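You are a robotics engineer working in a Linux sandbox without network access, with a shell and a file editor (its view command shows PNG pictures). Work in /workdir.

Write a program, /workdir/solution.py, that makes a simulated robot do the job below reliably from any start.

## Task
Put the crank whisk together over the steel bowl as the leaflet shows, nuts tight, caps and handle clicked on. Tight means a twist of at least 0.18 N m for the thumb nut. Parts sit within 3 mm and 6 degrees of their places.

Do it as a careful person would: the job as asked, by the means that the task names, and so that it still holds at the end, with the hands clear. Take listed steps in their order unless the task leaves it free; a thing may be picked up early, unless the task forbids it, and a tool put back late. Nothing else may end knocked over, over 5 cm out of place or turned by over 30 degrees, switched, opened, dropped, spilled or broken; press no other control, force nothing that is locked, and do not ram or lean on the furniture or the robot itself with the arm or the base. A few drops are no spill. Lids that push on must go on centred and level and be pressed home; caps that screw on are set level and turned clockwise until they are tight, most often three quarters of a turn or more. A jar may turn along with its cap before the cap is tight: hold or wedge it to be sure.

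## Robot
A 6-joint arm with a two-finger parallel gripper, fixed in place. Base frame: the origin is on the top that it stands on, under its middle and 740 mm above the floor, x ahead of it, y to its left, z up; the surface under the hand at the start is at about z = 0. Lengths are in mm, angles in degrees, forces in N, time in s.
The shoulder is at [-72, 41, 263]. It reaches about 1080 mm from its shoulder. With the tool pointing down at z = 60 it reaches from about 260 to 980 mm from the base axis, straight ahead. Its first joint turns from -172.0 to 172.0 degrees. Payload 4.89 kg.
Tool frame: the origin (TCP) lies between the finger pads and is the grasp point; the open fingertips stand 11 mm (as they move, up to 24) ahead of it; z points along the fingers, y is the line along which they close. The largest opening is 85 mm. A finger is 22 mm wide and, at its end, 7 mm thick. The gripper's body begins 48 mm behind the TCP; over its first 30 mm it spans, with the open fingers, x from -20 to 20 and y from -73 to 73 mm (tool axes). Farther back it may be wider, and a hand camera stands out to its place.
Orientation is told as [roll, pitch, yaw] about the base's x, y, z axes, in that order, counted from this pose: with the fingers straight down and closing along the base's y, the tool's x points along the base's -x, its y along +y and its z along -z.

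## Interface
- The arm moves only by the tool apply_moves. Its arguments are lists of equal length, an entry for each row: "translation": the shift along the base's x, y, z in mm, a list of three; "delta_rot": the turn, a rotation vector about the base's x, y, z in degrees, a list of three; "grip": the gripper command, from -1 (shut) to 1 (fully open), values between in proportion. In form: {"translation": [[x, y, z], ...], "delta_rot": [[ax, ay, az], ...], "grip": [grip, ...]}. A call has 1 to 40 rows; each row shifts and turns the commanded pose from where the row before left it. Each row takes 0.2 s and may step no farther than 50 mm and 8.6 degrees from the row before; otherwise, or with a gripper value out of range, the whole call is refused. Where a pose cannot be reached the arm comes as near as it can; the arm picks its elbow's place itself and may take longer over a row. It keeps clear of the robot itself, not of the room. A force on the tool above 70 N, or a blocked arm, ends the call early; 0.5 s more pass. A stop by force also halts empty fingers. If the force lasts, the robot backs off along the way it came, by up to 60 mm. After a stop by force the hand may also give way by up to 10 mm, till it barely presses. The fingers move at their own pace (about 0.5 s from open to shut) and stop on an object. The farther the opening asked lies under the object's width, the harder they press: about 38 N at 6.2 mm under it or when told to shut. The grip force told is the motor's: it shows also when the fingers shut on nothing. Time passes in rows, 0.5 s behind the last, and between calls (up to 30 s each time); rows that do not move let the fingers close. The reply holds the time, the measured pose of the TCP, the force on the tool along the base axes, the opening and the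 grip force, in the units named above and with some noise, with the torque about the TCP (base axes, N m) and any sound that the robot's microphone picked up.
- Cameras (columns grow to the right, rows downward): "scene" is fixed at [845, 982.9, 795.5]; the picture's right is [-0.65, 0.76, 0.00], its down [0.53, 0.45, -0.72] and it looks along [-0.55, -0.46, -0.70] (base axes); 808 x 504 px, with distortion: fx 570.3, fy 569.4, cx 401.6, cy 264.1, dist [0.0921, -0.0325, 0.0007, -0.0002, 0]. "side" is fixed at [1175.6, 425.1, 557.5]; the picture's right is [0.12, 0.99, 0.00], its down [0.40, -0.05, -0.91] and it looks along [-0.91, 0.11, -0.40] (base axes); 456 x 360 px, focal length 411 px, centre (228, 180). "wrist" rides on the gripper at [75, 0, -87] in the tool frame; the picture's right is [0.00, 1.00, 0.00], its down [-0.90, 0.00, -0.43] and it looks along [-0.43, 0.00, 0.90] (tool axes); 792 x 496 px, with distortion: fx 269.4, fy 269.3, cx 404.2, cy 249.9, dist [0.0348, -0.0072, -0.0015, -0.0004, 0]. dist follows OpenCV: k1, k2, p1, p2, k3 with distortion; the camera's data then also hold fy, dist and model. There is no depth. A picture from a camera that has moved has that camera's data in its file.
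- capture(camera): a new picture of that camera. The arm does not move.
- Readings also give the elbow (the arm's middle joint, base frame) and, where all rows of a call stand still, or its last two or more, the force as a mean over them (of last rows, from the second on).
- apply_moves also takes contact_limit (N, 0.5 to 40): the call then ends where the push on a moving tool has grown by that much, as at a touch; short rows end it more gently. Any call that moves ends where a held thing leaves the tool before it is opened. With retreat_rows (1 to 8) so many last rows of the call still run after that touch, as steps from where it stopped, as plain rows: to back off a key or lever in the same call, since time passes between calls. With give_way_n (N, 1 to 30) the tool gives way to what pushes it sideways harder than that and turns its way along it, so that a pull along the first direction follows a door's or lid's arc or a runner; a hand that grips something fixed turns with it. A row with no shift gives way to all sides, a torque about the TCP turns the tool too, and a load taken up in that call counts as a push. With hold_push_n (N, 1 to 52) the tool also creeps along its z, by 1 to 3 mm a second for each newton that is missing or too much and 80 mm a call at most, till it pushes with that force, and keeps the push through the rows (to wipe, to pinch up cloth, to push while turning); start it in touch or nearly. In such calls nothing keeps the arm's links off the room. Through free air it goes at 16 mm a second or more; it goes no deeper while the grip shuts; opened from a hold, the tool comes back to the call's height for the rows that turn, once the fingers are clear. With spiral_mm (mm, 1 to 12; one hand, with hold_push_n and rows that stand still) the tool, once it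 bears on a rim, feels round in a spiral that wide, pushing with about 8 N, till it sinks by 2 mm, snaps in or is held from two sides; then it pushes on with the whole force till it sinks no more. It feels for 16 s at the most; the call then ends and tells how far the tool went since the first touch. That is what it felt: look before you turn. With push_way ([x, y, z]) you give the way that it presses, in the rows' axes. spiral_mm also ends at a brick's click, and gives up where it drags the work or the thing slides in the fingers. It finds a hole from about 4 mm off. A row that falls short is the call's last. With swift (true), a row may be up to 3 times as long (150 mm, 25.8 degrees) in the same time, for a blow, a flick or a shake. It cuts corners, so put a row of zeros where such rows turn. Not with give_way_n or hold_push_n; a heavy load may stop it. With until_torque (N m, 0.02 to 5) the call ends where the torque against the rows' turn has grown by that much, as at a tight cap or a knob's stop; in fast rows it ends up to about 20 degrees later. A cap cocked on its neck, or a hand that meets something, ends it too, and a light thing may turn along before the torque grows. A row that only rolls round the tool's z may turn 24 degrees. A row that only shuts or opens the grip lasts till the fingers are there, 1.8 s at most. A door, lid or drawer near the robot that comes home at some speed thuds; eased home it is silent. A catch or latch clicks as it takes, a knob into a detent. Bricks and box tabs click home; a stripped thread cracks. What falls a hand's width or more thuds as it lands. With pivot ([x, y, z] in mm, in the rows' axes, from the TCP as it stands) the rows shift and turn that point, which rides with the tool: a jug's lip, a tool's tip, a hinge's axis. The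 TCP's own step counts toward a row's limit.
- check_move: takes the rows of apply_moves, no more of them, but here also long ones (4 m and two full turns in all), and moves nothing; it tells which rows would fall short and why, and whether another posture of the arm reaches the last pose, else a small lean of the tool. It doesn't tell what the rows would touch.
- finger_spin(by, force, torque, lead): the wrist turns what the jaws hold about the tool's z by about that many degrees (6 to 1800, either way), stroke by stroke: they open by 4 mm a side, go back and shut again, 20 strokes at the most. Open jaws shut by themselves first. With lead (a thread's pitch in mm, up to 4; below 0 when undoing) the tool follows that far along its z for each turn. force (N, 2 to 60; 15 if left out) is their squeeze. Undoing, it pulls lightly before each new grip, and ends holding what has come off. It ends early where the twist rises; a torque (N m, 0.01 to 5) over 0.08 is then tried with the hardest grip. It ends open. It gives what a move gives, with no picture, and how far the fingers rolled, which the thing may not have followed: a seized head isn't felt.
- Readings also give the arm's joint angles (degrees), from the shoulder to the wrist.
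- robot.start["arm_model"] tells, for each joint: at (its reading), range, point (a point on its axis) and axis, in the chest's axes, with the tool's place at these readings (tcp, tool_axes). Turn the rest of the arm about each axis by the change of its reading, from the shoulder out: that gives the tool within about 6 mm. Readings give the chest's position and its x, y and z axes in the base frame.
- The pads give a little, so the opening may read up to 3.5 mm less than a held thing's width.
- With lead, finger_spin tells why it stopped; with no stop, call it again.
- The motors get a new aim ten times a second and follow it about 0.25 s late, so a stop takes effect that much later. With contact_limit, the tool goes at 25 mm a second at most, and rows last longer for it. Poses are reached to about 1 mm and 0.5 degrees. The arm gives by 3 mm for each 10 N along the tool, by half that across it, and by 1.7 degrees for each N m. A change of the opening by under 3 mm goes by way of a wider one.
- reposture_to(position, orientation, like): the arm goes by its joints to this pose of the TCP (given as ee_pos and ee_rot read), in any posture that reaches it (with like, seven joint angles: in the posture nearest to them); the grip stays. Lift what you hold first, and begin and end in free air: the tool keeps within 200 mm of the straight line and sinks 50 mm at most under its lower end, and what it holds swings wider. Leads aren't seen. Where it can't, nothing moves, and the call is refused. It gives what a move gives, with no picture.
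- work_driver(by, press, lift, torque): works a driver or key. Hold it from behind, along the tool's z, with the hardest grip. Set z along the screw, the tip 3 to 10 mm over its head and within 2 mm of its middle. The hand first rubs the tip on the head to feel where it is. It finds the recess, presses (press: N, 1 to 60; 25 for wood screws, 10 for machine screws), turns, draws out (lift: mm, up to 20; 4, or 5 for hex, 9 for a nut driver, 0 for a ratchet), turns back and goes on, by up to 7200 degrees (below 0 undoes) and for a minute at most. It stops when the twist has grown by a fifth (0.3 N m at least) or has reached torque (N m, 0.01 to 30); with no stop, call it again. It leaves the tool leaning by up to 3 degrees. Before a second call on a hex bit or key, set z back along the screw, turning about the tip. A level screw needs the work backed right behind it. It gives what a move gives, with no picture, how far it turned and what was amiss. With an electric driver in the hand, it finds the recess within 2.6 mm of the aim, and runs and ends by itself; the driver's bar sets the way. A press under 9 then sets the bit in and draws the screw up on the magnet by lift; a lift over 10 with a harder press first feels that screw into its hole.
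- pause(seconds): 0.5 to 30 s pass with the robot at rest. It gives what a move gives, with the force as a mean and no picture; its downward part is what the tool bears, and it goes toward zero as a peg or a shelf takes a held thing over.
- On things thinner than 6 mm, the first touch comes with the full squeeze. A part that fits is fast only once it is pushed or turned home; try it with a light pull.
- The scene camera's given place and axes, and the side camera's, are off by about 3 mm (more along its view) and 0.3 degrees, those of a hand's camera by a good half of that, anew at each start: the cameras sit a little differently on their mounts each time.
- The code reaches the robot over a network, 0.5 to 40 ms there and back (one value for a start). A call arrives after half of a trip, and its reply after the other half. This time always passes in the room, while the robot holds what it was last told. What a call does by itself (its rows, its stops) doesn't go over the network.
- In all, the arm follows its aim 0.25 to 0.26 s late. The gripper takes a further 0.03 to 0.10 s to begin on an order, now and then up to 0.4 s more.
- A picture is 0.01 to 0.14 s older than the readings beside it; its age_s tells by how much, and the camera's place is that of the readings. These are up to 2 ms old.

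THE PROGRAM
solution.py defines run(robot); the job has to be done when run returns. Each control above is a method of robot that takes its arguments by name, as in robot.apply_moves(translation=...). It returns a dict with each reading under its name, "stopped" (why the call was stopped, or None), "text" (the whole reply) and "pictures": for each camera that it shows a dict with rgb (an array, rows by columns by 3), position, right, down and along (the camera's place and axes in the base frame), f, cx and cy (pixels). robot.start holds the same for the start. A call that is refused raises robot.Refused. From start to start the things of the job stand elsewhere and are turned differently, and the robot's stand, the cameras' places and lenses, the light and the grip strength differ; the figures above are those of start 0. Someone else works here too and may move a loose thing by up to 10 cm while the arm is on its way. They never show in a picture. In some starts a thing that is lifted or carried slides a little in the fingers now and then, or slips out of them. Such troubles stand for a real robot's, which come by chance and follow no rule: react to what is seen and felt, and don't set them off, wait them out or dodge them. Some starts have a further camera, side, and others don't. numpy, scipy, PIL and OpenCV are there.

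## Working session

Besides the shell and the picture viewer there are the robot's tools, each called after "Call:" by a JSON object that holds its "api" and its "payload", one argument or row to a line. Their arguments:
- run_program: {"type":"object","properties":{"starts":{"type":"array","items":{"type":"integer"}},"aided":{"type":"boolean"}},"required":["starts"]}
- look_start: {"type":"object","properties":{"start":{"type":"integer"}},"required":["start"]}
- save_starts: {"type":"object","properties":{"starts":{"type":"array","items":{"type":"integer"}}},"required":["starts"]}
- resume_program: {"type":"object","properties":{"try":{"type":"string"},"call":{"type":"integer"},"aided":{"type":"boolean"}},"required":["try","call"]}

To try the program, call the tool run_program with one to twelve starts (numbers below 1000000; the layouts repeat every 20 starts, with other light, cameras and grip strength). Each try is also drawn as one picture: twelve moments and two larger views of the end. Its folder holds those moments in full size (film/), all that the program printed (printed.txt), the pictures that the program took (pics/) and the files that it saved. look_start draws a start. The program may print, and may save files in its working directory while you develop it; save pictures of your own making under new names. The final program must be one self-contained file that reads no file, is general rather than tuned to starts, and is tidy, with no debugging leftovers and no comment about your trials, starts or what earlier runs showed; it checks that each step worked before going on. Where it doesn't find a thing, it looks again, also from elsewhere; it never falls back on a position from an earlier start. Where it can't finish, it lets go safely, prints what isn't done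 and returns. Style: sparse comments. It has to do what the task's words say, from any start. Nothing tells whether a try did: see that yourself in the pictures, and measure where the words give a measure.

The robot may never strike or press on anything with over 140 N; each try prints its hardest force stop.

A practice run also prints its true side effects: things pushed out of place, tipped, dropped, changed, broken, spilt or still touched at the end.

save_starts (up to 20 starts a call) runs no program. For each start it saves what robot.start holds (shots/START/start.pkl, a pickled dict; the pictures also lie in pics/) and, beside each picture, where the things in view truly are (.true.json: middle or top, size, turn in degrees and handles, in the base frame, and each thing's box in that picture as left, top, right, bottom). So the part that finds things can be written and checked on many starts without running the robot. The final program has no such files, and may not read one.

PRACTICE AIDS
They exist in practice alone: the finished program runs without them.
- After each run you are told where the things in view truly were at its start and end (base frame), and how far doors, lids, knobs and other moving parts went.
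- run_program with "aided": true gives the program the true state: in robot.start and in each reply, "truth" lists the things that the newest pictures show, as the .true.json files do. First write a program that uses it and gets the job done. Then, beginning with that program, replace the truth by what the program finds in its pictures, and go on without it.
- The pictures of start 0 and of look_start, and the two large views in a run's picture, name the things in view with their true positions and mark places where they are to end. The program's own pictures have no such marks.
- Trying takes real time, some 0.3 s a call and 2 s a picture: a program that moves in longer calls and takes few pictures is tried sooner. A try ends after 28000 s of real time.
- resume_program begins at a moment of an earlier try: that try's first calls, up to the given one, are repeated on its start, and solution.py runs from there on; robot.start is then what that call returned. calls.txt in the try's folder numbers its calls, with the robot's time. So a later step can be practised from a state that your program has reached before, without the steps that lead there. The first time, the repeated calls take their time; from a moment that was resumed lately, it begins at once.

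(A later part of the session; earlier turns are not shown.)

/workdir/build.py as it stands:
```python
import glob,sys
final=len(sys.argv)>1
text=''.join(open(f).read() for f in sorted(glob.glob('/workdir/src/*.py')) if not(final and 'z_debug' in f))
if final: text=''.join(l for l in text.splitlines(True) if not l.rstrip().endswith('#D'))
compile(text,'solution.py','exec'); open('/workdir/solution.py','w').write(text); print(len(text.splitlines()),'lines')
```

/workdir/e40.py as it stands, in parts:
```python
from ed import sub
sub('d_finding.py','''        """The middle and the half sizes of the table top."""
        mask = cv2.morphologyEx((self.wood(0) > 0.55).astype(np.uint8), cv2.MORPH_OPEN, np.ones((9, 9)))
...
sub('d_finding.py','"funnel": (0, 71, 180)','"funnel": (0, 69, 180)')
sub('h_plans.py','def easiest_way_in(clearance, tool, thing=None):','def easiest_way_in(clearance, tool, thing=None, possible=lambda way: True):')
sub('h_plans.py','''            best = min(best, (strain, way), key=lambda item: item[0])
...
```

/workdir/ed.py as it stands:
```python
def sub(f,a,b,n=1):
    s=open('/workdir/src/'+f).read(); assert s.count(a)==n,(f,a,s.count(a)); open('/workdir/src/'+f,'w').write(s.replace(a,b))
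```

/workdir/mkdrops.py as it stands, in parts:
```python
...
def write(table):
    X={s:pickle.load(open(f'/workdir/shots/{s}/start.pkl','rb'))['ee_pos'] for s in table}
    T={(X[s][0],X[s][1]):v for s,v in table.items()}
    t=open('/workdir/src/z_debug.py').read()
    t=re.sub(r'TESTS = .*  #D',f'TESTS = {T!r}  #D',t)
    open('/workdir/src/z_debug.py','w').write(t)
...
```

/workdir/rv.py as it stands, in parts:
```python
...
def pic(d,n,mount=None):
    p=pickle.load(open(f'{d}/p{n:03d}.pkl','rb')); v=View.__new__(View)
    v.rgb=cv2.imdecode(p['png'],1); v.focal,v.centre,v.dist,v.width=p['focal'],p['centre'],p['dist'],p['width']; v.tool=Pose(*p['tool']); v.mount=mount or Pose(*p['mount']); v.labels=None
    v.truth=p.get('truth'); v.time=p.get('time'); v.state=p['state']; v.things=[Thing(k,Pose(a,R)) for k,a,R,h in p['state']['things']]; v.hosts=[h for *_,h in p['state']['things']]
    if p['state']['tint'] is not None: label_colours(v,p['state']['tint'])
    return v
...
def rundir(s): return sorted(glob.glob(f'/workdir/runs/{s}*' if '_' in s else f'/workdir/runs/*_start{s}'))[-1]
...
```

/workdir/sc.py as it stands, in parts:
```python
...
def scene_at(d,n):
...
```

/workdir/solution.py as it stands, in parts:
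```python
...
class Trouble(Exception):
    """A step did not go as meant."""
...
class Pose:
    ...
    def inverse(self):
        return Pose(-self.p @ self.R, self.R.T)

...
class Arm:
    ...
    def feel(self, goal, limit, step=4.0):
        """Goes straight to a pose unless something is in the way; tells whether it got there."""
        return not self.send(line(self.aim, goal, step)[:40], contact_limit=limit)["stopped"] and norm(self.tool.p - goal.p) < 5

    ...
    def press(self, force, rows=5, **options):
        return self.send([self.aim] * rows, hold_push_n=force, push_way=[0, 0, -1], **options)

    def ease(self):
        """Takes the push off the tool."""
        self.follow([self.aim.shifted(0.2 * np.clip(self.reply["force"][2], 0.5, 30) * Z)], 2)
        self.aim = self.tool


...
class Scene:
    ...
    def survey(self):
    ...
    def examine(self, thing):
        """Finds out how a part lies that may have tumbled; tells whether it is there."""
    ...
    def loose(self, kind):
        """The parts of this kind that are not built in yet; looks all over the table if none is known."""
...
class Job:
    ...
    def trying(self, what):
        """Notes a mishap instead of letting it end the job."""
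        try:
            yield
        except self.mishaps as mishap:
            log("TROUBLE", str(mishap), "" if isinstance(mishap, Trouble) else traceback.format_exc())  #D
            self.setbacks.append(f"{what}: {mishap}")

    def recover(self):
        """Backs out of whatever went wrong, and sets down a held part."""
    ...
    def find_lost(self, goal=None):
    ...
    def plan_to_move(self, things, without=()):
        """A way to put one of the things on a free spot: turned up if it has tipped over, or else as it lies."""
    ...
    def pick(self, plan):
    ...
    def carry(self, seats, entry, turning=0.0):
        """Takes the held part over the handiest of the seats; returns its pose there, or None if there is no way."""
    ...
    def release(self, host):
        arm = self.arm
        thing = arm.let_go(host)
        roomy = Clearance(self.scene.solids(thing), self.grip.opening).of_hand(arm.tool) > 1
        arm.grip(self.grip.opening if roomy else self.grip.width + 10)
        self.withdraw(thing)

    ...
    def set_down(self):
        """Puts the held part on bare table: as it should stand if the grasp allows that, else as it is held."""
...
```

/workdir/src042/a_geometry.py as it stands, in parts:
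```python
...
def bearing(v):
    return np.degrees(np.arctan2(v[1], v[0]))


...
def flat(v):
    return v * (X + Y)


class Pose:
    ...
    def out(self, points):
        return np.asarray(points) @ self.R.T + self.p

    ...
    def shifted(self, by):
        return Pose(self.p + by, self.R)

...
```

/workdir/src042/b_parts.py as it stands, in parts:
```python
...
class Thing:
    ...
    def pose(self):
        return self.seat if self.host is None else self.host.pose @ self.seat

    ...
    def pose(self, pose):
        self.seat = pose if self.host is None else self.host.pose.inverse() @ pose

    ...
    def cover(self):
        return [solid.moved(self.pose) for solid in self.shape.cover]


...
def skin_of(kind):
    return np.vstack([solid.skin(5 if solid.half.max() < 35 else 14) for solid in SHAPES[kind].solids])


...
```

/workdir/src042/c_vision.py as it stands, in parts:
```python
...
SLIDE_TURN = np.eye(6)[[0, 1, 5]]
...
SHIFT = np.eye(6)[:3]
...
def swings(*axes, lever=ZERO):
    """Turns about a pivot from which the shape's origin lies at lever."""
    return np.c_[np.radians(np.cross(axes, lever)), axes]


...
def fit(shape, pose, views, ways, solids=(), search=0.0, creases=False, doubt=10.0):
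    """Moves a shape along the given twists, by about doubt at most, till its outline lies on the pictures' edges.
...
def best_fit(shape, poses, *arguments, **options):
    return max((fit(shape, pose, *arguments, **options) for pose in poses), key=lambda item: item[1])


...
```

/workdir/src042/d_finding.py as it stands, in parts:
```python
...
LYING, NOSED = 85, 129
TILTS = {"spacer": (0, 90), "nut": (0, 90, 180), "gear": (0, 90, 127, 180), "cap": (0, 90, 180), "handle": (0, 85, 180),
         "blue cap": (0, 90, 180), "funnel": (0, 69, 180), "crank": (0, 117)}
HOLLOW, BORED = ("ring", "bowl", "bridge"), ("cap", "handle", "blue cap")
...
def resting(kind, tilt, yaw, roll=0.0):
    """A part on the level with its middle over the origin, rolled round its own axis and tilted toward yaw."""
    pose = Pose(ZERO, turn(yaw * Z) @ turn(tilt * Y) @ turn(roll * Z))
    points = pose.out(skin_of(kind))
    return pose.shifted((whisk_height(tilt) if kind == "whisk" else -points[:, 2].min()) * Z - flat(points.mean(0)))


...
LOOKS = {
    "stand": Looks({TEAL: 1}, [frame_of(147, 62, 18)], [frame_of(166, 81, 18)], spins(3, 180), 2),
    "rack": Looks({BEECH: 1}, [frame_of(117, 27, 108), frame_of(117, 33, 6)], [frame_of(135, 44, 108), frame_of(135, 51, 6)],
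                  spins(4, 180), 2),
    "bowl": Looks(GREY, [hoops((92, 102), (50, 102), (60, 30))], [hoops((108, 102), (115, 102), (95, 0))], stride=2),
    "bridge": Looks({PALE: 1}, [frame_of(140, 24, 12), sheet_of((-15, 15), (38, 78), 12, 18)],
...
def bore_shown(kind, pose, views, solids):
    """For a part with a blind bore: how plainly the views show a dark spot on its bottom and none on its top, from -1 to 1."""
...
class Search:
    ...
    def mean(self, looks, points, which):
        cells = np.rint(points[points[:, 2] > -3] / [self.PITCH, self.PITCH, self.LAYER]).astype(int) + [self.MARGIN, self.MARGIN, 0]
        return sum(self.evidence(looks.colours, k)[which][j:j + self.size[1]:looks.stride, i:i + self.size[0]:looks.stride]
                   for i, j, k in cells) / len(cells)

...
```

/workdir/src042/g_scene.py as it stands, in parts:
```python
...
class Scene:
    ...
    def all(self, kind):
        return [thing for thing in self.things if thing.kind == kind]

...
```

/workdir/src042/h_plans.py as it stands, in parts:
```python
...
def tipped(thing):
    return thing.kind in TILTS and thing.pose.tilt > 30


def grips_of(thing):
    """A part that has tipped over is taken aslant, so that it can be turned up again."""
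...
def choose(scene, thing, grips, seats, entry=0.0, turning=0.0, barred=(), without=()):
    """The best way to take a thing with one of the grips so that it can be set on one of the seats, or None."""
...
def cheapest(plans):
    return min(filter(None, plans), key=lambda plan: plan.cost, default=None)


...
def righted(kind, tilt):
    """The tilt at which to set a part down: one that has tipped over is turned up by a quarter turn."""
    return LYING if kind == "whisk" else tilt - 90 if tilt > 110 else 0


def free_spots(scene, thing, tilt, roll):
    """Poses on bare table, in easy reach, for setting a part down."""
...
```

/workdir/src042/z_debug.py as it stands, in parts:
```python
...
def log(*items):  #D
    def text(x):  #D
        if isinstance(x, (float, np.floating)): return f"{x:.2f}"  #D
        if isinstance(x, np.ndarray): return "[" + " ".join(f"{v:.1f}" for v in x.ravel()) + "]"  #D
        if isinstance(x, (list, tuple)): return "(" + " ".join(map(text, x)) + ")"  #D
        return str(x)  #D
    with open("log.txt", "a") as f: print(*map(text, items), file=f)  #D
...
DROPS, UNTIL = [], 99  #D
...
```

```bash
cd /workdir; cat src/i_job.py
```

```text
# ---------------------------------------------------------------- the job

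# How far over its seat a part first meets its host, the push that seats it, and the way it must still be screwed down.
Joint = collections.namedtuple("Joint", "entry force thread clicks", defaults=(0.0, False))
JOINTS = {"ring": Joint(5, 6), "bowl": Joint(12, 6), "spacer": Joint(65, 8), "bridge": Joint(25, 8), "nut": Joint(13, 6, thread=8),
          "whisk": Joint(99, 6), "gear": Joint(28, 6), "cap": Joint(10, 6, clicks=True), "funnel": Joint(28, 6), "crank": Joint(57, 8),
          "handle": Joint(18, 6, clicks=True), "blue cap": Joint(12, 6, clicks=True)}
ORDER = ["ring", "bowl", "spacer", "spacer", "bridge", "nut", "nut", "whisk", "whisk", "gear", "gear", "cap", "cap", "funnel", "crank",
         "handle", "blue cap"]
TURNING = {"nut": 90.0, "gear": 35.0}
CENTRED = {"ring": 1.8, "bowl": 1.5}
NUT_TORQUE, NUT_PITCH = 0.28, 1.25
AWKWARD = 10.0


class Job:
    def __init__(self, robot):
        self.robot, self.arm = robot, Arm(robot)
        self.scene = Scene(robot, self.arm)
        self.mishaps = (Trouble, robot.Refused, ValueError, IndexError)  # the last two: a fit to poor pictures may break down
        self.grip, self.lay, self.plainness = None, None, 0.0  # of the held part: how it is held, how it lay, how well it was seen
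        self.safe, self.touched, self.done, self.setbacks = None, None, 0, []
        self.barred, self.located, self.askew, self.holds = [], set(), set(), {}

    def assemble(self):
        self.scene.survey()
        stand = self.make_room()
        recess, top = Pose(18 * Z), upright(133 * Z, 0 if stand.pose.into(SHOULDER)[1] < 0 else 180)
        self.clear_site([*Thing("bowl", stand.pose @ recess).solids, *Thing("bridge", stand.pose @ top).solids])
        self.install("ring", stand, recess)
        bowl = self.install("bowl", stand, recess)
        for side in (-1, 1):
            self.install("spacer", stand, Pose([side * POST, 0, 93]))
        bridge = self.install("bridge", stand, top)
        for side in (-1, 1):
            self.install("nut", stand, Pose([side * POST, 0, 145]))
        whisks = [self.install("whisk", bridge, Pose([side * SPINDLE, 0, 12])) for side in (-1, 1)]
        for whisk in whisks:
            self.install("gear", whisk, Pose(4 * Z))
        for whisk in whisks:
            self.install("cap", whisk, Pose(22 * Z))
        self.install("funnel", bridge, Pose([0, TAB, -16]))
        crank = self.install("crank", bridge, Pose(16 * Z))
        handle = self.install("handle", crank, Pose([CRANK_ARM, 0, 45]))
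        self.install("blue cap", bridge, Pose(61 * Z))
        self.adjust(crank, handle, self.crank_correction, 2.5)
        self.locate(stand)
        self.adjust(bowl, bowl, self.centring, 2.2)

    def install(self, kind, host, seat):
        self.barred = []
        for attempt in range(12):
            log("==", kind, attempt, self.arm.reply["time_s"], time.process_time())  #D
            if self.done >= UNTIL: raise Missing("the test ends here")  #D
            with self.trying(kind):
                self.recover()
                self.find_lost(host.pose @ seat)
                if host not in self.located:
                    self.locate(host)
                self.goal = host.pose @ seat  #D
                thing = self.fetch(kind, host.pose @ seat)
                self.build_in(thing, host, seat)
                if kind in CENTRED:
                    self.adjust(thing, thing, self.centring, CENTRED[kind])
                self.done += 1
                return thing
        raise Trouble(f"the {kind} could not be built in")

    @contextlib.contextmanager
    def trying(self, what):
        """Notes a mishap instead of letting it end the job."""
        try:
            yield
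        except self.mishaps as mishap:
            log("TROUBLE", str(mishap), "" if isinstance(mishap, Trouble) else traceback.format_exc())  #D
            self.setbacks.append(f"{what}: {mishap}")

    def recover(self):
        """Backs out of whatever went wrong, and sets down a held part."""
        if self.arm.lost is not None and self.arm.opening < 8:
            self.arm.grip(8)
        if self.safe is not None:
            safe, self.safe = self.safe, None
            self.arm.follow([safe], 8)
        if self.arm.held is not None:
            self.set_down()

    def find_lost(self, goal=None):
        touched, self.touched = self.touched, None
        if touched in self.scene.things and self.arm.held is None:
            self.scene.recheck(touched)
        thing, self.arm.lost = self.arm.lost, None
        if thing is not None and not (goal and self.fell_into_place(thing, goal)):
            thing.fell = True
            self.scene.seek(thing)

    def fell_into_place(self, thing, goal):
        """Whether a part that was let go over its seat is now on it or part of the way down."""
        if norm(flat(thing.pose.p - goal.p)) > 15:
            return False
        poses = [Pose(goal.p + height * Z, thing.pose.R) for height in np.arange(0, JOINTS[thing.kind].entry, 7)]
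        thing.pose = poses[0]
        return self.scene.measure(thing, slides(Z), poses) and self.in_sight(thing, self.scene.picture())

    def leave(self):
        """Ends with an empty hand, clear of everything."""
        for attempt in range(3):
            with self.trying("leaving"):
                self.recover()
                any(self.scene.travel(self.arm.aim.shifted(rise * Z)) for rise in (90, 45))
                return

    # ------------------------------------------------------------ taking and setting down

    def plan_to_build(self, thing, goal):
        grips = [grip for grip in grips_of(thing) if grip.cost < MAKESHIFT and (thing.kind != "nut" or grip.tool.axis[2] < -0.999)]
        return choose(self.scene, thing, grips, [goal], JOINTS[thing.kind].entry, TURNING.get(thing.kind, 0), self.barred)

    def plan_to_move(self, things, without=()):
        """A way to put one of the things on a free spot: turned up if it has tipped over, or else as it lies."""
        def plan(thing, tilt):
            spots = free_spots(self.scene, thing, tilt, thing.pose.roll)
            return choose(self.scene, thing, grips_of(thing), spots, 0, 0, self.barred, without)

        return cheapest(plan(thing, righted(thing.kind, thing.pose.tilt)) or tipped(thing) and plan(thing, thing.pose.tilt)
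                        for thing in things)

    def plan_to_clear(self, things, moved):
        """A way to move the nearest loose part that makes it harder to get at one of these things."""
        def distance(other):
            return min(norm(flat(other.pose.p - thing.pose.p)) for thing in things)

        near = [other for other in self.scene.things
                if other.host is None and other.kind in JOINTS and other not in moved and 0 < distance(other) < 190]
        free = self.plan_to_move(things, near)
        if free is None:
            return None
        tool = free.thing.pose @ free.spin @ free.grip.tool
        way = passing(tool, [free.back]) + passing(tool, free.lift) + [tool]
        hand = np.vstack([pose.out(points) for pose in way for points in (*hand_skin(round(free.grip.opening)),
                                                                          free.grip.tool.into(skin_of(free.thing.kind)))])
        gaps = {other: Obstacles(other.solids).gap(hand) for other in near}
        plans = (self.plan_to_move([other]) for other in sorted(near, key=gaps.get)[:2] if gaps[other] < 12)
        return next(filter(None, plans), None)

    def next_move(self, things, goal, moved):
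        """A plan to build one of the things in, or else to move it or a neighbour; tells which of the two it is."""
        direct = cheapest(self.plan_to_build(thing, goal) for thing in things)
        if direct and direct.cost < AWKWARD:
            return direct, True
        things = [thing for thing in things if tipped(thing) or thing not in moved]
        aside = self.plan_to_move(things)
        if things and not (aside and aside.cost - aside.grip.cost < AWKWARD):
            aside = cheapest([aside, self.plan_to_clear(things, moved)])
        return (direct, True) if direct and not (aside and aside.cost + 2 < direct.cost) else (aside, False)

    def fetch(self, kind, goal):
        """Takes a loose part in a way that suits its seat; first makes room or moves it if there is no good way."""
        moved = []
        for attempt in range(6):
            plan, direct = self.next_move(self.scene.loose(kind), goal, moved)
            if (plan is None or plan.cost > 18 and kind != "whisk") and self.shift_rack(kind, plan.cost - 8 if plan else 99):
                continue
            if plan is None:
                break
            self.pick(plan)
            if direct:
                return plan.thing
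            self.set_down()
            moved.append(plan.thing)
        self.barred = []
        self.scene.seek(self.scene.loose(kind)[0])
        raise Trouble("no way to take it")

    def in_sight(self, thing, view):
        share = likeness(thing, [view], self.scene.cover(thing))
        log("   share", share or -1.0)  #D
        return share is None or share > 0.5

    def confirm(self, thing):
        """Makes sure that a loose part is where it is taken to be."""
        scene = self.scene
        view = scene.picture()
        before = thing.pose  #D
        matched = scene.refine(thing, [view], 5, doubt=4)
        log("  confirm", thing.pose.p, thing.pose.p - before.p, matched)  #D
        share = likeness(thing, [view], scene.cover(thing))
        least = 0 if share is None else 0.45 if share < 0.5 else 0.12 if thing.kind in VIVID and share > 0.8 else 0.25
        if matched < least or thing.kind == "whisk" and matched < 0.42 and not scene.missed(thing):
            scene.seek(thing)
            raise Trouble("it is not where it was")

    def pick(self, plan):
        arm, thing, self.grip = self.arm, plan.thing, plan.grip
        log("  plan", thing.kind, thing.pose.tilt, angle_between(plan.grip.tool.axis, -Z), plan.grip.width, plan.grip.opening, plan.cost, plan.lift)  #D
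        tool = thing.pose @ plan.spin @ plan.grip.tool
        if not (self.scene.travel(tool.shifted(plan.back), plan.grip.opening) and arm.reaches([tool])):
            self.barred.append(tool)
            raise Trouble("no way there")
        self.confirm(thing)
        thing.pose = thing.pose @ plan.spin
        tool, self.lay = thing.pose @ plan.grip.tool, thing.pose
        self.safe, self.touched = tool.shifted(plan.back), thing
        arm.settle(self.safe, 1.5)
        if not arm.feel(tool.shifted(0.03 * plan.back), 12):
            self.barred.append(tool)
            raise Trouble("the hand met something")
        arm.settle(tool, 0.7)
        arm.grip(0)
        if not self.take_hold(thing, tool):
            arm.lost = thing
            arm.grip(plan.grip.opening)
            raise Trouble("the grasp missed")
        self.safe = tool.shifted(plan.lift[-1])
        if not all(arm.feel(tool.shifted(shift), 15) for shift in plan.lift) or self.droops(thing):
            self.barred.append(tool)
            arm.feel(tool, 8)
            self.release(None)
            thing.pose = self.lay
            raise Trouble("it does not come up freely")
        self.safe = self.touched = None
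        if DROPS and DROPS[0][0] == thing.kind: test_drop(self)  #D

    def droops(self, thing):
        """Whether the lifted bowl pulls too little on the wrist, as it does when its foot is still on the table."""
        return thing.kind == "bowl" and len(self.barred) < 3 and norm(flat(np.array(self.arm.reply["ft_torque"]))) < 0.17

    def take_hold(self, thing, tool):
        """Notes how the part sits in the shut fingers, if they have it as planned."""
        arm, grip = self.arm, self.grip
        log("  width", arm.width, grip.width)  #D
        if abs(arm.width - grip.width + 0.5) > (4 if grip.cost < MAKESHIFT else 9) or arm.width < 0.6:
            return False
        pose = arm.tool @ grip.tool.inverse().shifted(arm.tool.into(tool.p) * (X + Z))
        views, cover, lever = [self.scene.picture()], self.scene.cover(thing), pose.p - arm.tool.p
        if thing.kind == "bowl":
            seen, matched = fit(thing.shape, pose, views, np.r_[swings(Z, lever=lever), slides(Z), swings(X, Y, lever=lever)], cover, 5, True, 6)
            log("   hangs", seen.tilt, pose.tilt, matched)  #D
            if matched < 0.35 or angle_between(seen.axis, pose.axis) > 4:
                self.barred.append(tool)
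                return False
        seen, matched = fit(thing.shape, pose, views, slides(unit(cross(Z, arm.tool.R[:, 1]))), cover, 6, True, 1.0)
        log("   held", (seen.p - pose.p) @ arm.tool.R, matched)  #D
        thing.pose, self.plainness = seen if matched > 0.45 else pose, matched
        if norm(thing.pose.p - pose.p) > 4 and grip.cost < MAKESHIFT:
            return False
        thing.hand_over(arm)
        arm.held, arm.span = thing, arm.width
        return True

    def regard(self):
        """Measures how the held part has slid or swung in the fingers; tells whether it is still made out there."""
        thing = self.arm.held
        views, cover, least = [self.scene.picture()], self.scene.cover(thing), 0.45
        pose, matched = fit(thing.shape, thing.pose, views, slides(Z), cover, 9, True)
        log("  in hand", pose.p[2] - thing.pose.p[2], matched)  #D
        if matched < least and thing.kind in CENTRED:
            (pose, matched), least = fit(thing.shape, thing.pose, views, dangling(thing.pose, self.arm.tool), cover, 16, True, 6), 0.4
            log("  swung", pose.p - thing.pose.p, pose.tilt, matched)  #D
        if matched > least and norm(pose.p - thing.pose.p) > 1.2:
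            thing.pose = pose
        return matched > min(0.4 * self.plainness, 0.24)

    def carry(self, seats, entry, turning=0.0):
        """Takes the held part over the handiest of the seats; returns its pose there, or None if there is no way."""
        thing = self.arm.held
        for _, pose in placings(self.scene, thing, self.grip.tool, self.grip.width + 10, seats, entry, turning, 8):
            tool = pose @ thing.seat.inverse()
            if self.scene.travel(tool.shifted((entry + POISE) * Z)) and self.arm.reaches(line(self.arm.aim, tool.shifted(2 * Z))):
                self.safe = self.arm.aim
                return pose
        return None

    def release(self, host):
        arm = self.arm
        thing = arm.let_go(host)
        roomy = Clearance(self.scene.solids(thing), self.grip.opening).of_hand(arm.tool) > 1
        arm.grip(self.grip.opening if roomy else self.grip.width + 10)
        self.withdraw(thing)

    def withdraw(self, thing):
        arm, self.safe = self.arm, None
        clearance = Clearance(self.scene.solids(thing), arm.opening)
        way = easiest_way_in(clearance, arm.aim, thing, lambda way: arm.reaches(line(arm.aim, arm.aim.shifted(way))))[1]
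        with contextlib.suppress(Trouble):
            arm.follow([arm.aim.shifted(way)], 12)

    def set_down(self):
        """Puts the held part on bare table: as it should stand if the grasp allows that, else as it is held."""
        arm, scene, thing = self.arm, self.scene, self.arm.held
        tilt, roll = self.lay.tilt, self.lay.roll
        rest = self.carry(free_spots(scene, thing, righted(thing.kind, tilt), roll), 0) or self.carry(free_spots(scene, thing, tilt, roll), 0)
        if rest is None:
            raise Trouble("no way to a free spot")
        self.regard()
        arm.feel(rest.shifted(6 * Z) @ thing.seat.inverse(), 8)
        if arm.press(4, 10)["force"][2] < 1.5 and thing.skin[:, 2].min() < -12:
            scene.reserved = [*scene.reserved, rod(150, 0, 50, *rest.p[:2])]
            raise Trouble("nothing bears it there")
        arm.ease()
        self.release(None)
        thing.pose = Pose(flat(thing.pose.p) + resting(thing.kind, rest.tilt, 0, roll).p[2] * Z, rest.R)
        if not (thing.fell and thing.kind in TILTS and scene.examine(thing)):
            self.confirm(thing)

    # ------------------------------------------------------------ building in

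    def locate(self, host):
        """Measures a part that others are to go on; tells whether it was seen."""
        self.located.add(host)
        if host.kind == "crank":
            return self.scene.measure(host, TURN, [host.pose @ spin for spin in spins(15)], LEVER, 10)
        return self.scene.measure(host, SLIDE if host.kind == "whisk" else SLIDE_TURN, search=8)

    def build_in(self, thing, host, seat):
        arm, joint = self.arm, JOINTS[thing.kind]
        goal = self.carry([host.pose @ seat], joint.entry, TURNING.get(thing.kind, 0))
        if goal is None:
            raise Trouble("no way to its place")
        seat = host.pose.inverse() @ goal
        for attempt in range(2):
            if not self.regard():
                thing.fell = True
                raise Trouble("it has shifted in the fingers")
            start = (goal @ thing.seat.inverse()).shifted((joint.entry + 7) * Z)
            if arm.feel(start, 8):
                arm.settle(start)
            if self.lower(thing, goal, joint, 3 + 2 * attempt):
                break
            arm.follow([arm.aim.shifted((self.safe.p[2] - arm.aim.p[2]) * Z), self.safe], 6)
        else:
            self.located.discard(host)
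            thing.fell = True
            self.set_down()
            raise Trouble("it does not go in")
        arm.ease()
        self.holds[thing] = self.grip._replace(tool=host.pose.inverse() @ arm.tool)
        if joint.thread:
            self.tighten(thing, goal)
        else:
            self.release(None)
        thing.host, thing.seat = host, seat
        if not self.in_sight(thing, self.scene.picture()) and not self.scene.measure(thing, SLIDE):
            thing.hand_over(None)
            arm.lost = thing
            raise Trouble("it did not stay in its place")

    def lower(self, thing, goal, joint, spiral):
        """Lets the held part down to its seat by feel; tells whether it is home."""
        arm, close = self.arm, 7 if thing.kind == "ring" else min((joint.entry - joint.thread) / 2, 4.5)
        arm.heard = ""

        def left():
            return thing.pose.p[2] - goal.p[2] - joint.thread

        def clicked():
            return joint.clicks and arm.heard.rfind("snap") > arm.heard.rfind("pop")

        for stage in range(4):
            before = np.inf
            while -6 < left() < before - 2 and not clicked():
                before = left()
                arm.press(joint.force, int(np.clip(before, 0, 75) / 3) + 4)
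                log("   at", thing.pose.p - goal.p, np.array(arm.reply["force"]))  #D
            before = left()
            if before < close or before > min(joint.entry + 10, 85) or clicked():
                break
            if thing.kind == "gear" and 11 < before < 21:
                axis, start = Pose(thing.pose.p), arm.aim
                angles = [*np.arange(2, 33, 2.0), *np.arange(24, -33, -2.0)][:40]
                arm.send([axis @ upright(ZERO, angle) @ axis.inverse() @ start for angle in angles],
                         hold_push_n=joint.force, push_way=[0, 0, -1])
            else:
                arm.press(joint.force, spiral_mm=spiral)
            log("   felt", thing.pose.p - goal.p, np.array(arm.reply["force"]))  #D
            if left() > before - 1.5:
                wedged = "held from two sides" in (arm.reply["stopped"] or "")
                self.regard()
                close += 3 * (wedged and joint.entry - joint.thread > 10)
                break
        if not clicked() and (norm(flat(thing.pose.p - goal.p)) > 4.5 or not -7 < left() < close):
            return False
        for force in (10, 14, 19) if joint.clicks else ():
            if not clicked():
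                arm.press(force, 6)
                log("   push", force, thing.pose.p - goal.p, np.array(arm.reply["force"]))  #D
        return clicked() or not joint.clicks

    def tighten(self, thing, goal):
        arm, top = self.arm, self.arm.tool.p[2]
        arm.let_go(None)
        arm.heard = ""
        for attempt in range(5):
            if "rose to the torque" not in arm.heard:
                arm.take(self.robot.finger_spin(by=1800, force=15, torque=NUT_TORQUE, lead=NUT_PITCH))
                log("   spun", top - arm.tool.p[2], arm.width)  #D
        thing.pose = thing.pose.shifted((arm.tool.p[2] - top) * Z)
        tight = "rose to the torque" in arm.heard and thing.pose.p[2] - goal.p[2] < 4.5
        arm.grip(max(arm.width, 42))
        self.withdraw(thing)
        if not tight:
            raise Trouble("it does not run down tight")

    # ------------------------------------------------------------ moving things a little

    def nudge(self, thing, grip, goal, force, rise=0.0):
        """Takes hold of a part where the grip's tool is and slides it to the goal; returns the pose at which the hand let go."""
        arm, tool = self.arm, grip.tool
        try:
            if self.scene.travel(tool.shifted(-50 * tool.axis), grip.opening):
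                self.safe = arm.aim
                if arm.feel(tool, 10):
                    arm.settle(tool)
                    arm.grip(0)
                    grasp = thing.pose.inverse() @ arm.tool
                    way = [(pose @ grasp).shifted(rise * Z) for pose in (thing.pose, *line(thing.pose, goal))]
                    arm.follow([*way, goal @ grasp], 2, contact_limit=force)
                    arm.settle(goal @ grasp, 0.4)
                    thing.pose, tool = goal, arm.tool
        finally:
            if self.safe is not None:
                self.safe = arm.aim.shifted(-50 * arm.aim.axis)
                arm.grip(grip.opening)
                self.recover()
        return tool

    def make_room(self):
        """Pulls the stand forward where it is too near the robot for the nuts to be turned; returns it."""
        scene = self.scene
        for attempt in range(10):
            stand = scene.loose("stand")[0]
            grip, goal, met = way_to_drag(scene, stand) or (None, None, [])
            if grip is None:
                break
            log("  drag", grip.tool.p, grip.tool.axis, goal.p - stand.pose.p, goal.yaw - stand.pose.yaw, len(met))  #D
            if met:
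                scene.reserved = Thing("stand", goal).solids
                self.put_aside(self.plan_to_move(met))
                continue
            with self.trying("stand"):
                self.nudge(stand, grip, goal, 40, 8)
            if not self.locate(stand):
                scene.seek(stand)
        return scene.loose("stand")[0]

    def shift_rack(self, kind, cost):
        """Slides the rack a little, once only, if a part behind it can then be taken at less than this cost; tells whether it did."""
        scene = self.scene
        for rack in set(scene.all("rack")) - self.located:
            with scene.loaded(rack):
                behind = [thing for thing in scene.all(kind) if thing.host is None and Obstacles(rack.solids).gap(thing.skin, far=150) < 120]
                grip, goal = behind and way_to_shift(scene, rack, behind, cost) or (None, None)
                if grip is not None:
                    log("  rack", goal.p - rack.pose.p, goal.yaw - rack.pose.yaw, grip.cost)  #D
                    self.located.add(rack)
                    self.barred, way = [], [rack.pose, *line(rack.pose, goal)]
                    with self.trying("rack"):
                        self.nudge(rack, grip, goal, 20, 3)
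                    with self.trying("rack"):
                        scene.measure(rack, SLIDE_TURN, way, search=8)
            return grip is not None
        return False

    def put_aside(self, plan):
        with self.trying("clearing"):
            if plan is not None:
                self.pick(plan)
        with self.trying("clearing"):
            self.recover()
        self.find_lost()

    def clear_site(self, site):
        """Moves away the parts that these solids, once they are built up, would make hard to reach."""
        scene = self.scene
        scene.reserved = site
        for thing in [thing for thing in scene.things if thing.kind in JOINTS and thing.kind not in HOLLOW]:
            if self.arm.held is None and thing in scene.things and Obstacles(site).gap(thing.skin, far=200) < 130:
                scene.unknown = site
                later = self.plan_to_move([thing])
                scene.unknown = []
                now = self.plan_to_move([thing]) if later is None or later.cost > AWKWARD else None
                log("  site", thing.kind, now and now.cost, later and later.cost)  #D
                if now and (later is None or later.cost > now.cost + 5):
                    self.put_aside(now)

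    def centring(self, thing, within):
        """Checks that the ring or the bowl lies level; returns where it must go if it is off the stand's middle."""
        scene, level = self.scene, upright(flat(thing.pose.p) + 18 * Z)
        if thing.kind == "ring":
            seen = scene.measure(thing, np.r_[SHIFT, swings(X, Y)], [level, level.shifted(4 * Z)], search=8, least=0.6)
            askew = (seen or scene.examine(thing)) and (thing.pose.tilt > 1.6 or thing.pose.p[2] > 20.2)
        else:
            seen = scene.measure(thing, SLIDE, [level], search=8, least=0.42)
            askew = not seen and scene.examine(thing) and (thing.pose.tilt > 3.5 or thing.pose.p[2] > 21.5)
        if askew:
            self.located.discard(thing.host)
            thing.hand_over(None)
            raise Trouble(f"the {thing.kind} sits askew")
        return thing.host.pose @ Pose(thing.seat.p * Z, thing.seat.R) if norm(flat(thing.seat.p)) > within else None

    def crank_correction(self, crank, within):
        self.locate(crank)
        return crank.host.pose @ Pose(crank.seat.p) if abs(crank.seat.yaw) > within else None

    def adjust(self, thing, handle, correction, within):
        """Takes hold again and moves a built-in part to the pose that correction asks for, if any."""
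        self.askew.discard(thing.kind)
        for attempt in range(5):
            goal, last = correction(thing, within), self.holds[handle]
            log("  adjust", thing.kind, thing.seat.p, thing.seat.yaw)  #D
            if goal is None:
                return
            grip = hold_on(self.scene, handle, last._replace(tool=handle.host.pose @ last.tool))
            with self.trying(thing.kind):
                tool = self.nudge(thing, grip, goal, 10, float(thing is handle))
                self.holds[handle] = grip._replace(tool=handle.host.pose.inverse() @ tool)
        self.askew.add(thing.kind)


def run(robot):
    pick_test(robot)  #D
    job = Job(robot)
    try:
        job.assemble()
    except (Missing, *job.mishaps) as trouble:
        log("STOPPED", traceback.format_exc())  #D
        print(f"Stopped, as {trouble}. Not built in: {', '.join(ORDER[job.done:]) or 'nothing'}.")
    finally:  #D
        dump(job.scene)  #D
    job.leave()
    if job.setbacks:
        print(f"Setbacks on the way: {'; '.join(job.setbacks)}.")
    if job.askew:
        print(f"Not quite in its place: {', '.join(sorted(job.askew))}.")
```

```bash
cd /workdir; python3 build.py; cat > t_h.py <<'E'
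from sc import *
d=rundir('042_start158')
for ns in ((136,137,138),(151,152,153),(166,167,168)):
    sc,v=scene_at(d,ns[-1]); views=[pic(d,n) for n in ns]
    th=sc.all('handle')[0]; cover=sc.cover(th)
    core=LOOKS['handle'].inner.mean(0)
    for tilt in (150,155,160,165,170):
        rests=[resting('handle',tilt,y) for y in range(0,360,24)]
        poses=[r.shifted(flat(th.pose.out(core)-r.out(core))) for r in rests]
        p,m=best_fit(th.shape,poses,views,SLIDE_TURN,cover,14)
        a,s=fit(th.shape,p,views,np.r_[SHIFT,swings(X,Y,Z)],cover,4)
        print(ns,tilt,p.p.round(1),round(bearing(p.axis)),round(m,2),'free',a.p.round(1),round(a.tilt,1),round(bearing(a.axis)),round(s,2),a.out(skin_of('handle'))[:,2].min().round(1), bore_shown('handle',a,views,cover))
E
python3 t_h.py; cat mkdrops.py; cat src/z_debug.py
```

```text
2482 lines
(136, 137, 138) 150 [ 604.4 -117.3   34.7] 28 0.35 free [ 609.6 -117.6   37.7] 159.3 46 0.69 1.1 1.0
(136, 137, 138) 155 [ 606.6 -117.    35.5] 31 0.38 free [ 609.6 -117.6   37.7] 159.3 47 0.71 1.1 1.0
(136, 137, 138) 160 [ 610.  -117.8   36.6] 52 0.44 free [ 609.6 -117.6   37.7] 159.4 47 0.71 1.1 1.0
(136, 137, 138) 165 [ 611.2 -116.9   37.4] 60 0.45 free [ 609.6 -117.6   37.7] 159.4 47 0.71 1.1 1.0
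(136, 137, 138) 170 [ 611.1 -114.8   37.9] 26 0.34 free [ 609.6 -117.6   37.7] 159.5 47 0.71 1.1 1.0
(151, 152, 153) 150 [ 604.5 -117.7   34.7] 30 0.4 free [ 609.8 -117.4   37.5] 160.3 46 0.64 0.7 1.0
(151, 152, 153) 155 [ 606.8 -117.5   35.5] 34 0.43 free [ 610.1 -117.5   37.6] 160.7 48 0.67 0.8 1.0
(151, 152, 153) 160 [ 610.1 -117.8   36.6] 48 0.54 free [ 610.1 -117.5   37.6] 160.7 48 0.66 0.9 1.0
(151, 152, 153) 165 [ 610.4 -116.3   37.4] 39 0.47 free [ 610.1 -117.4   37.6] 160.8 48 0.68 0.8 1.0
(151, 152, 153) 170 [ 612.7 -107.4   37.9] -46 0.36 free [ 612.7 -107.7   39. ] 170.8 -40 0.38 1.1 -0.7887946939883896
(166, 167, 168) 150 [ 623.4 -123.1   34.7] 117 0.34 free [ 623.4 -123.3   35.5] 150.5 116 0.36 0.7 -0.8883445537691461
(166, 167, 168) 155 [ 608.8 -117.    35.5] 42 0.39 free [ 610.2 -117.6   37.5] 160.6 47 0.53 0.7 1.0
(166, 167, 168) 160 [ 610.2 -117.4   36.6] 49 0.46 free [ 610.3 -117.5   37.4] 160.9 48 0.55 0.7 1.0
(166, 167, 168) 165 [ 610.5 -116.9   37.4] 42 0.43 free [ 610.2 -117.6   37.4] 160.9 48 0.55 0.7 1.0
(166, 167, 168) 170 [ 610.7 -116.7   37.9] 38 0.41 free [ 610.3 -117.4   37.4] 162.0 46 0.53 0.4 1.0
# mkdrops.py: writes the per-start test table into z_debug (empty table = normal)
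import pickle,re,sys
def write(table):
    X={s:pickle.load(open(f'/workdir/shots/{s}/start.pkl','rb'))['ee_pos'] for s in table}
    T={(X[s][0],X[s][1]):v for s,v in table.items()}
    t=open('/workdir/src/z_debug.py').read()
    t=re.sub(r'TESTS = .*  #D',f'TESTS = {T!r}  #D',t)
    open('/workdir/src/z_debug.py','w').write(t)
if __name__=='__main__': write({})


import pickle, time, traceback  #D
DEBUG = {"n": 0, "calls": 0}  #D
#D
#D
def log(*items):  #D
    def text(x):  #D
        if isinstance(x, (float, np.floating)): return f"{x:.2f}"  #D
        if isinstance(x, np.ndarray): return "[" + " ".join(f"{v:.1f}" for v in x.ravel()) + "]"  #D
        if isinstance(x, (list, tuple)): return "(" + " ".join(map(text, x)) + ")"  #D
        return str(x)  #D
    with open("log.txt", "a") as f: print(*map(text, items), file=f)  #D
#D
#D
def note(reply):  #D
    DEBUG["calls"] += 1  #D
    with open("replies.txt", "a") as f: print(DEBUG["calls"], reply["text"].replace("\n", " | "), file=f)  #D
    sounds = [line for line in reply["text"].splitlines() if any(w in line for w in ("sound", "heard", "click", "thud", "crack"))]  #D
    if reply["stopped"] or sounds: log("   ! call", DEBUG["calls"], str(reply["stopped"]).split(";")[0][:110], *sounds)  #D
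#D
#D
def keep(view, scene, reply):  #D
    DEBUG["n"] += 1  #D
    log(f"   pic {DEBUG['n']}")  #D
    pickle.dump(dict(tool=(view.tool.p, view.tool.R), width=view.width, mount=(view.mount.p, view.mount.R), focal=view.focal, centre=view.centre, dist=view.dist, png=cv2.imencode(".png", view.rgb)[1], state=state(scene), truth=reply.get("truth"), time=scene.arm.reply["time_s"]), open(f"p{DEBUG['n']:03d}.pkl", "wb"))  #D
#D
#D
def state(scene):  #D
    hosts = [None if t.host is None else -1 if t.host is scene.arm else scene.things.index(t.host) for t in scene.things]  #D
    return dict(things=[(t.kind, t.pose.p, t.pose.R, h) for t, h in zip(scene.things, hosts)], tint=scene.tint, half=scene.half, table=None if scene.table is None else (scene.table.p, scene.table.R))  #D
#D
#D
def dump(scene):  #D
    import resource  #D
    log("END", scene.arm.reply["time_s"], time.process_time(), resource.getrusage(resource.RUSAGE_SELF).ru_maxrss // 1000, "MB")  #D
    pickle.dump(state(scene), open("end.pkl", "wb"))  #D
#D
#D
DROPS, UNTIL = [], 99  #D
TESTS = {}  #D
#D
#D
def pick_test(robot):  #D
    global DROPS, UNTIL  #D
    for key, (drops, until) in TESTS.items():  #D
        if norm(np.array(robot.start["ee_pos"][:2]) - key) < 2: DROPS, UNTIL = list(drops), until  #D
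    if DROPS and DROPS[0][0] == "edge":  #D
        DROPS.pop(0); old, feel, n = Job.next_move, Arm.feel, [0]  #D
        def met(self, goal, limit, *a):  #D
            ok = feel(self, goal, limit, *a)  #D
            if limit == 12: Arm.feel = feel  #D
            return ok and limit != 12  #D
        def forced(self, things, goal, moved):  #D
            if things[0].kind != "whisk" or n[0] > 1: return old(self, things, goal, moved)  #D
            thing = min(things, key=lambda t: norm(t.pose.p - self.scene.all("rack")[0].pose.p)); n[0] += 1  #D
            plan = choose(self.scene, thing, [g for g in grips_of(thing) if g.width == 16], free_spots(self.scene, thing, LYING, 0))  #D
            if plan is None: return old(self, things, goal, moved)  #D
            if n[0] == 1: Arm.feel = met  #D
            return plan, False  #D
        Job.next_move = forced  #D
#D
#D
def test_drop(job):  #D
    kind, tilt, height, *aside = DROPS.pop(0)  #D
    arm, scene, thing = job.arm, job.scene, job.arm.held  #D
    log("TEST DROP", kind, tilt, height)  #D
    spots = [spot.shifted(height * Z) for spot in free_spots(scene, thing, tilt, 90)]  #D
    if aside: spots = [job.goal @ Pose([*aside[0], height], turn(tilt * X) @ turn(aside[1] * Z))]  #D
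    if job.carry(spots, 0) is None: log("   no way to drop"); return  #D
    job.safe = None  #D
    arm.lost = arm.let_go(None)  #D
    arm.grip(arm.width + 25)  #D
    raise Trouble("test drop")  #D
```

```bash
cd /workdir; cat > e1.py <<'E'
from ed import sub
sub('d_finding.py','''"cap": (0, 90, 180), "handle": (0, 85, 180),
         "blue cap": (0, 90, 180),''','''"cap": (0, 90, 180), "handle": (0, 85, 160, 180),
         "blue cap": (0, 90, 180),''')
sub('h_plans.py','''return LYING if kind == "whisk" else tilt - 90 if tilt > 110 else 0''','''return LYING if kind == "whisk" else 90 if tilt > 150 else tilt - 90 if tilt > 110 else 0''')
sub('z_debug.py','''    if DROPS and DROPS[0][0] == "edge":  #D''','''    if DROPS and DROPS[0][0] == "flip":  #D
        kinds = DROPS.pop(0)[1]  #D
        def flip(self):  #D
            scene, arm = self.scene, self.arm  #D
            scene.survey()  #D
            for kind, tilt in kinds:  #D
                log("FLIP", kind, tilt, arm.reply["time_s"])  #D
                with self.trying("flip " + kind):  #D
                    thing = None  #D
                    for goal in (90, tilt):  #D
                        plan = cheapest(choose(scene, t, grips_of(t), free_spots(scene, t, goal, 0)) for t in ([thing] if thing else scene.loose(kind)))  #D
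                        if plan is None: raise Trouble("no flip plan")  #D
                        thing = plan.thing  #D
                        self.pick(plan)  #D
                        rest = self.carry(free_spots(scene, thing, goal, 0), 0)  #D
                        if rest is None: raise Trouble("no flip way")  #D
                        arm.feel(rest.shifted(6 * Z) @ thing.seat.inverse(), 8); arm.press(4, 10); arm.ease(); self.release(None)  #D
                        thing.fell = True  #D
                        if goal == 90: scene.examine(thing)  #D
                    arm.lost = thing  #D
                log("FLIPPED", kind, arm.reply["time_s"])  #D
                for attempt in range(6):  #D
                    with self.trying("right " + kind):  #D
                        self.recover(); self.find_lost()  #D
                        todo = [t for t in scene.loose(kind) if tipped(t)]  #D
                        log("  state", [(t.pose.p, t.pose.tilt) for t in scene.loose(kind)])  #D
                        if not todo: break  #D
                        plan = self.plan_to_move(todo)  #D
                        if plan is None: raise Trouble("no plan")  #D
                        self.pick(plan); self.set_down()  #D
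                print(kind, tilt, "moves", attempt, [round(t.pose.tilt) for t in scene.all(kind)])  #D
        Job.assemble = flip  #D
    if DROPS and DROPS[0][0] == "edge":  #D''')
import mkdrops
F=lambda *k:([("flip",list(k),0)],99)
mkdrops.write({0:F(("handle",165),("blue cap",160),("cap",160)),3:F(("handle",180),("cap",175),("blue cap",175)),5:F(("handle",155),("blue cap",150),("cap",150)),
 2:([("edge",0,0)],9),7:([("edge",0,0)],9),17:([("edge",0,0)],9)})
E
python3 e1.py; python3 build.py; grep -n "^TESTS" solution.py; python3 -c "import solution"
```

```text
2514 lines
2449:TESTS = {(110.3, 617.8): ([('flip', [('handle', 165), ('blue cap', 160), ('cap', 160)], 0)], 99), (433.8, 96.5): ([('flip', [('handle', 180), ('cap', 175), ('blue cap', 175)], 0)], 99), (430.0, -427.1): ([('flip', [('handle', 155), ('blue cap', 150), ('cap', 150)], 0)], 99), (412.9, -213.8): ([('edge', 0, 0)], 9), (616.7, -132.0): ([('edge', 0, 0)], 9), (486.0, -17.0): ([('edge', 0, 0)], 9)}  #D
```

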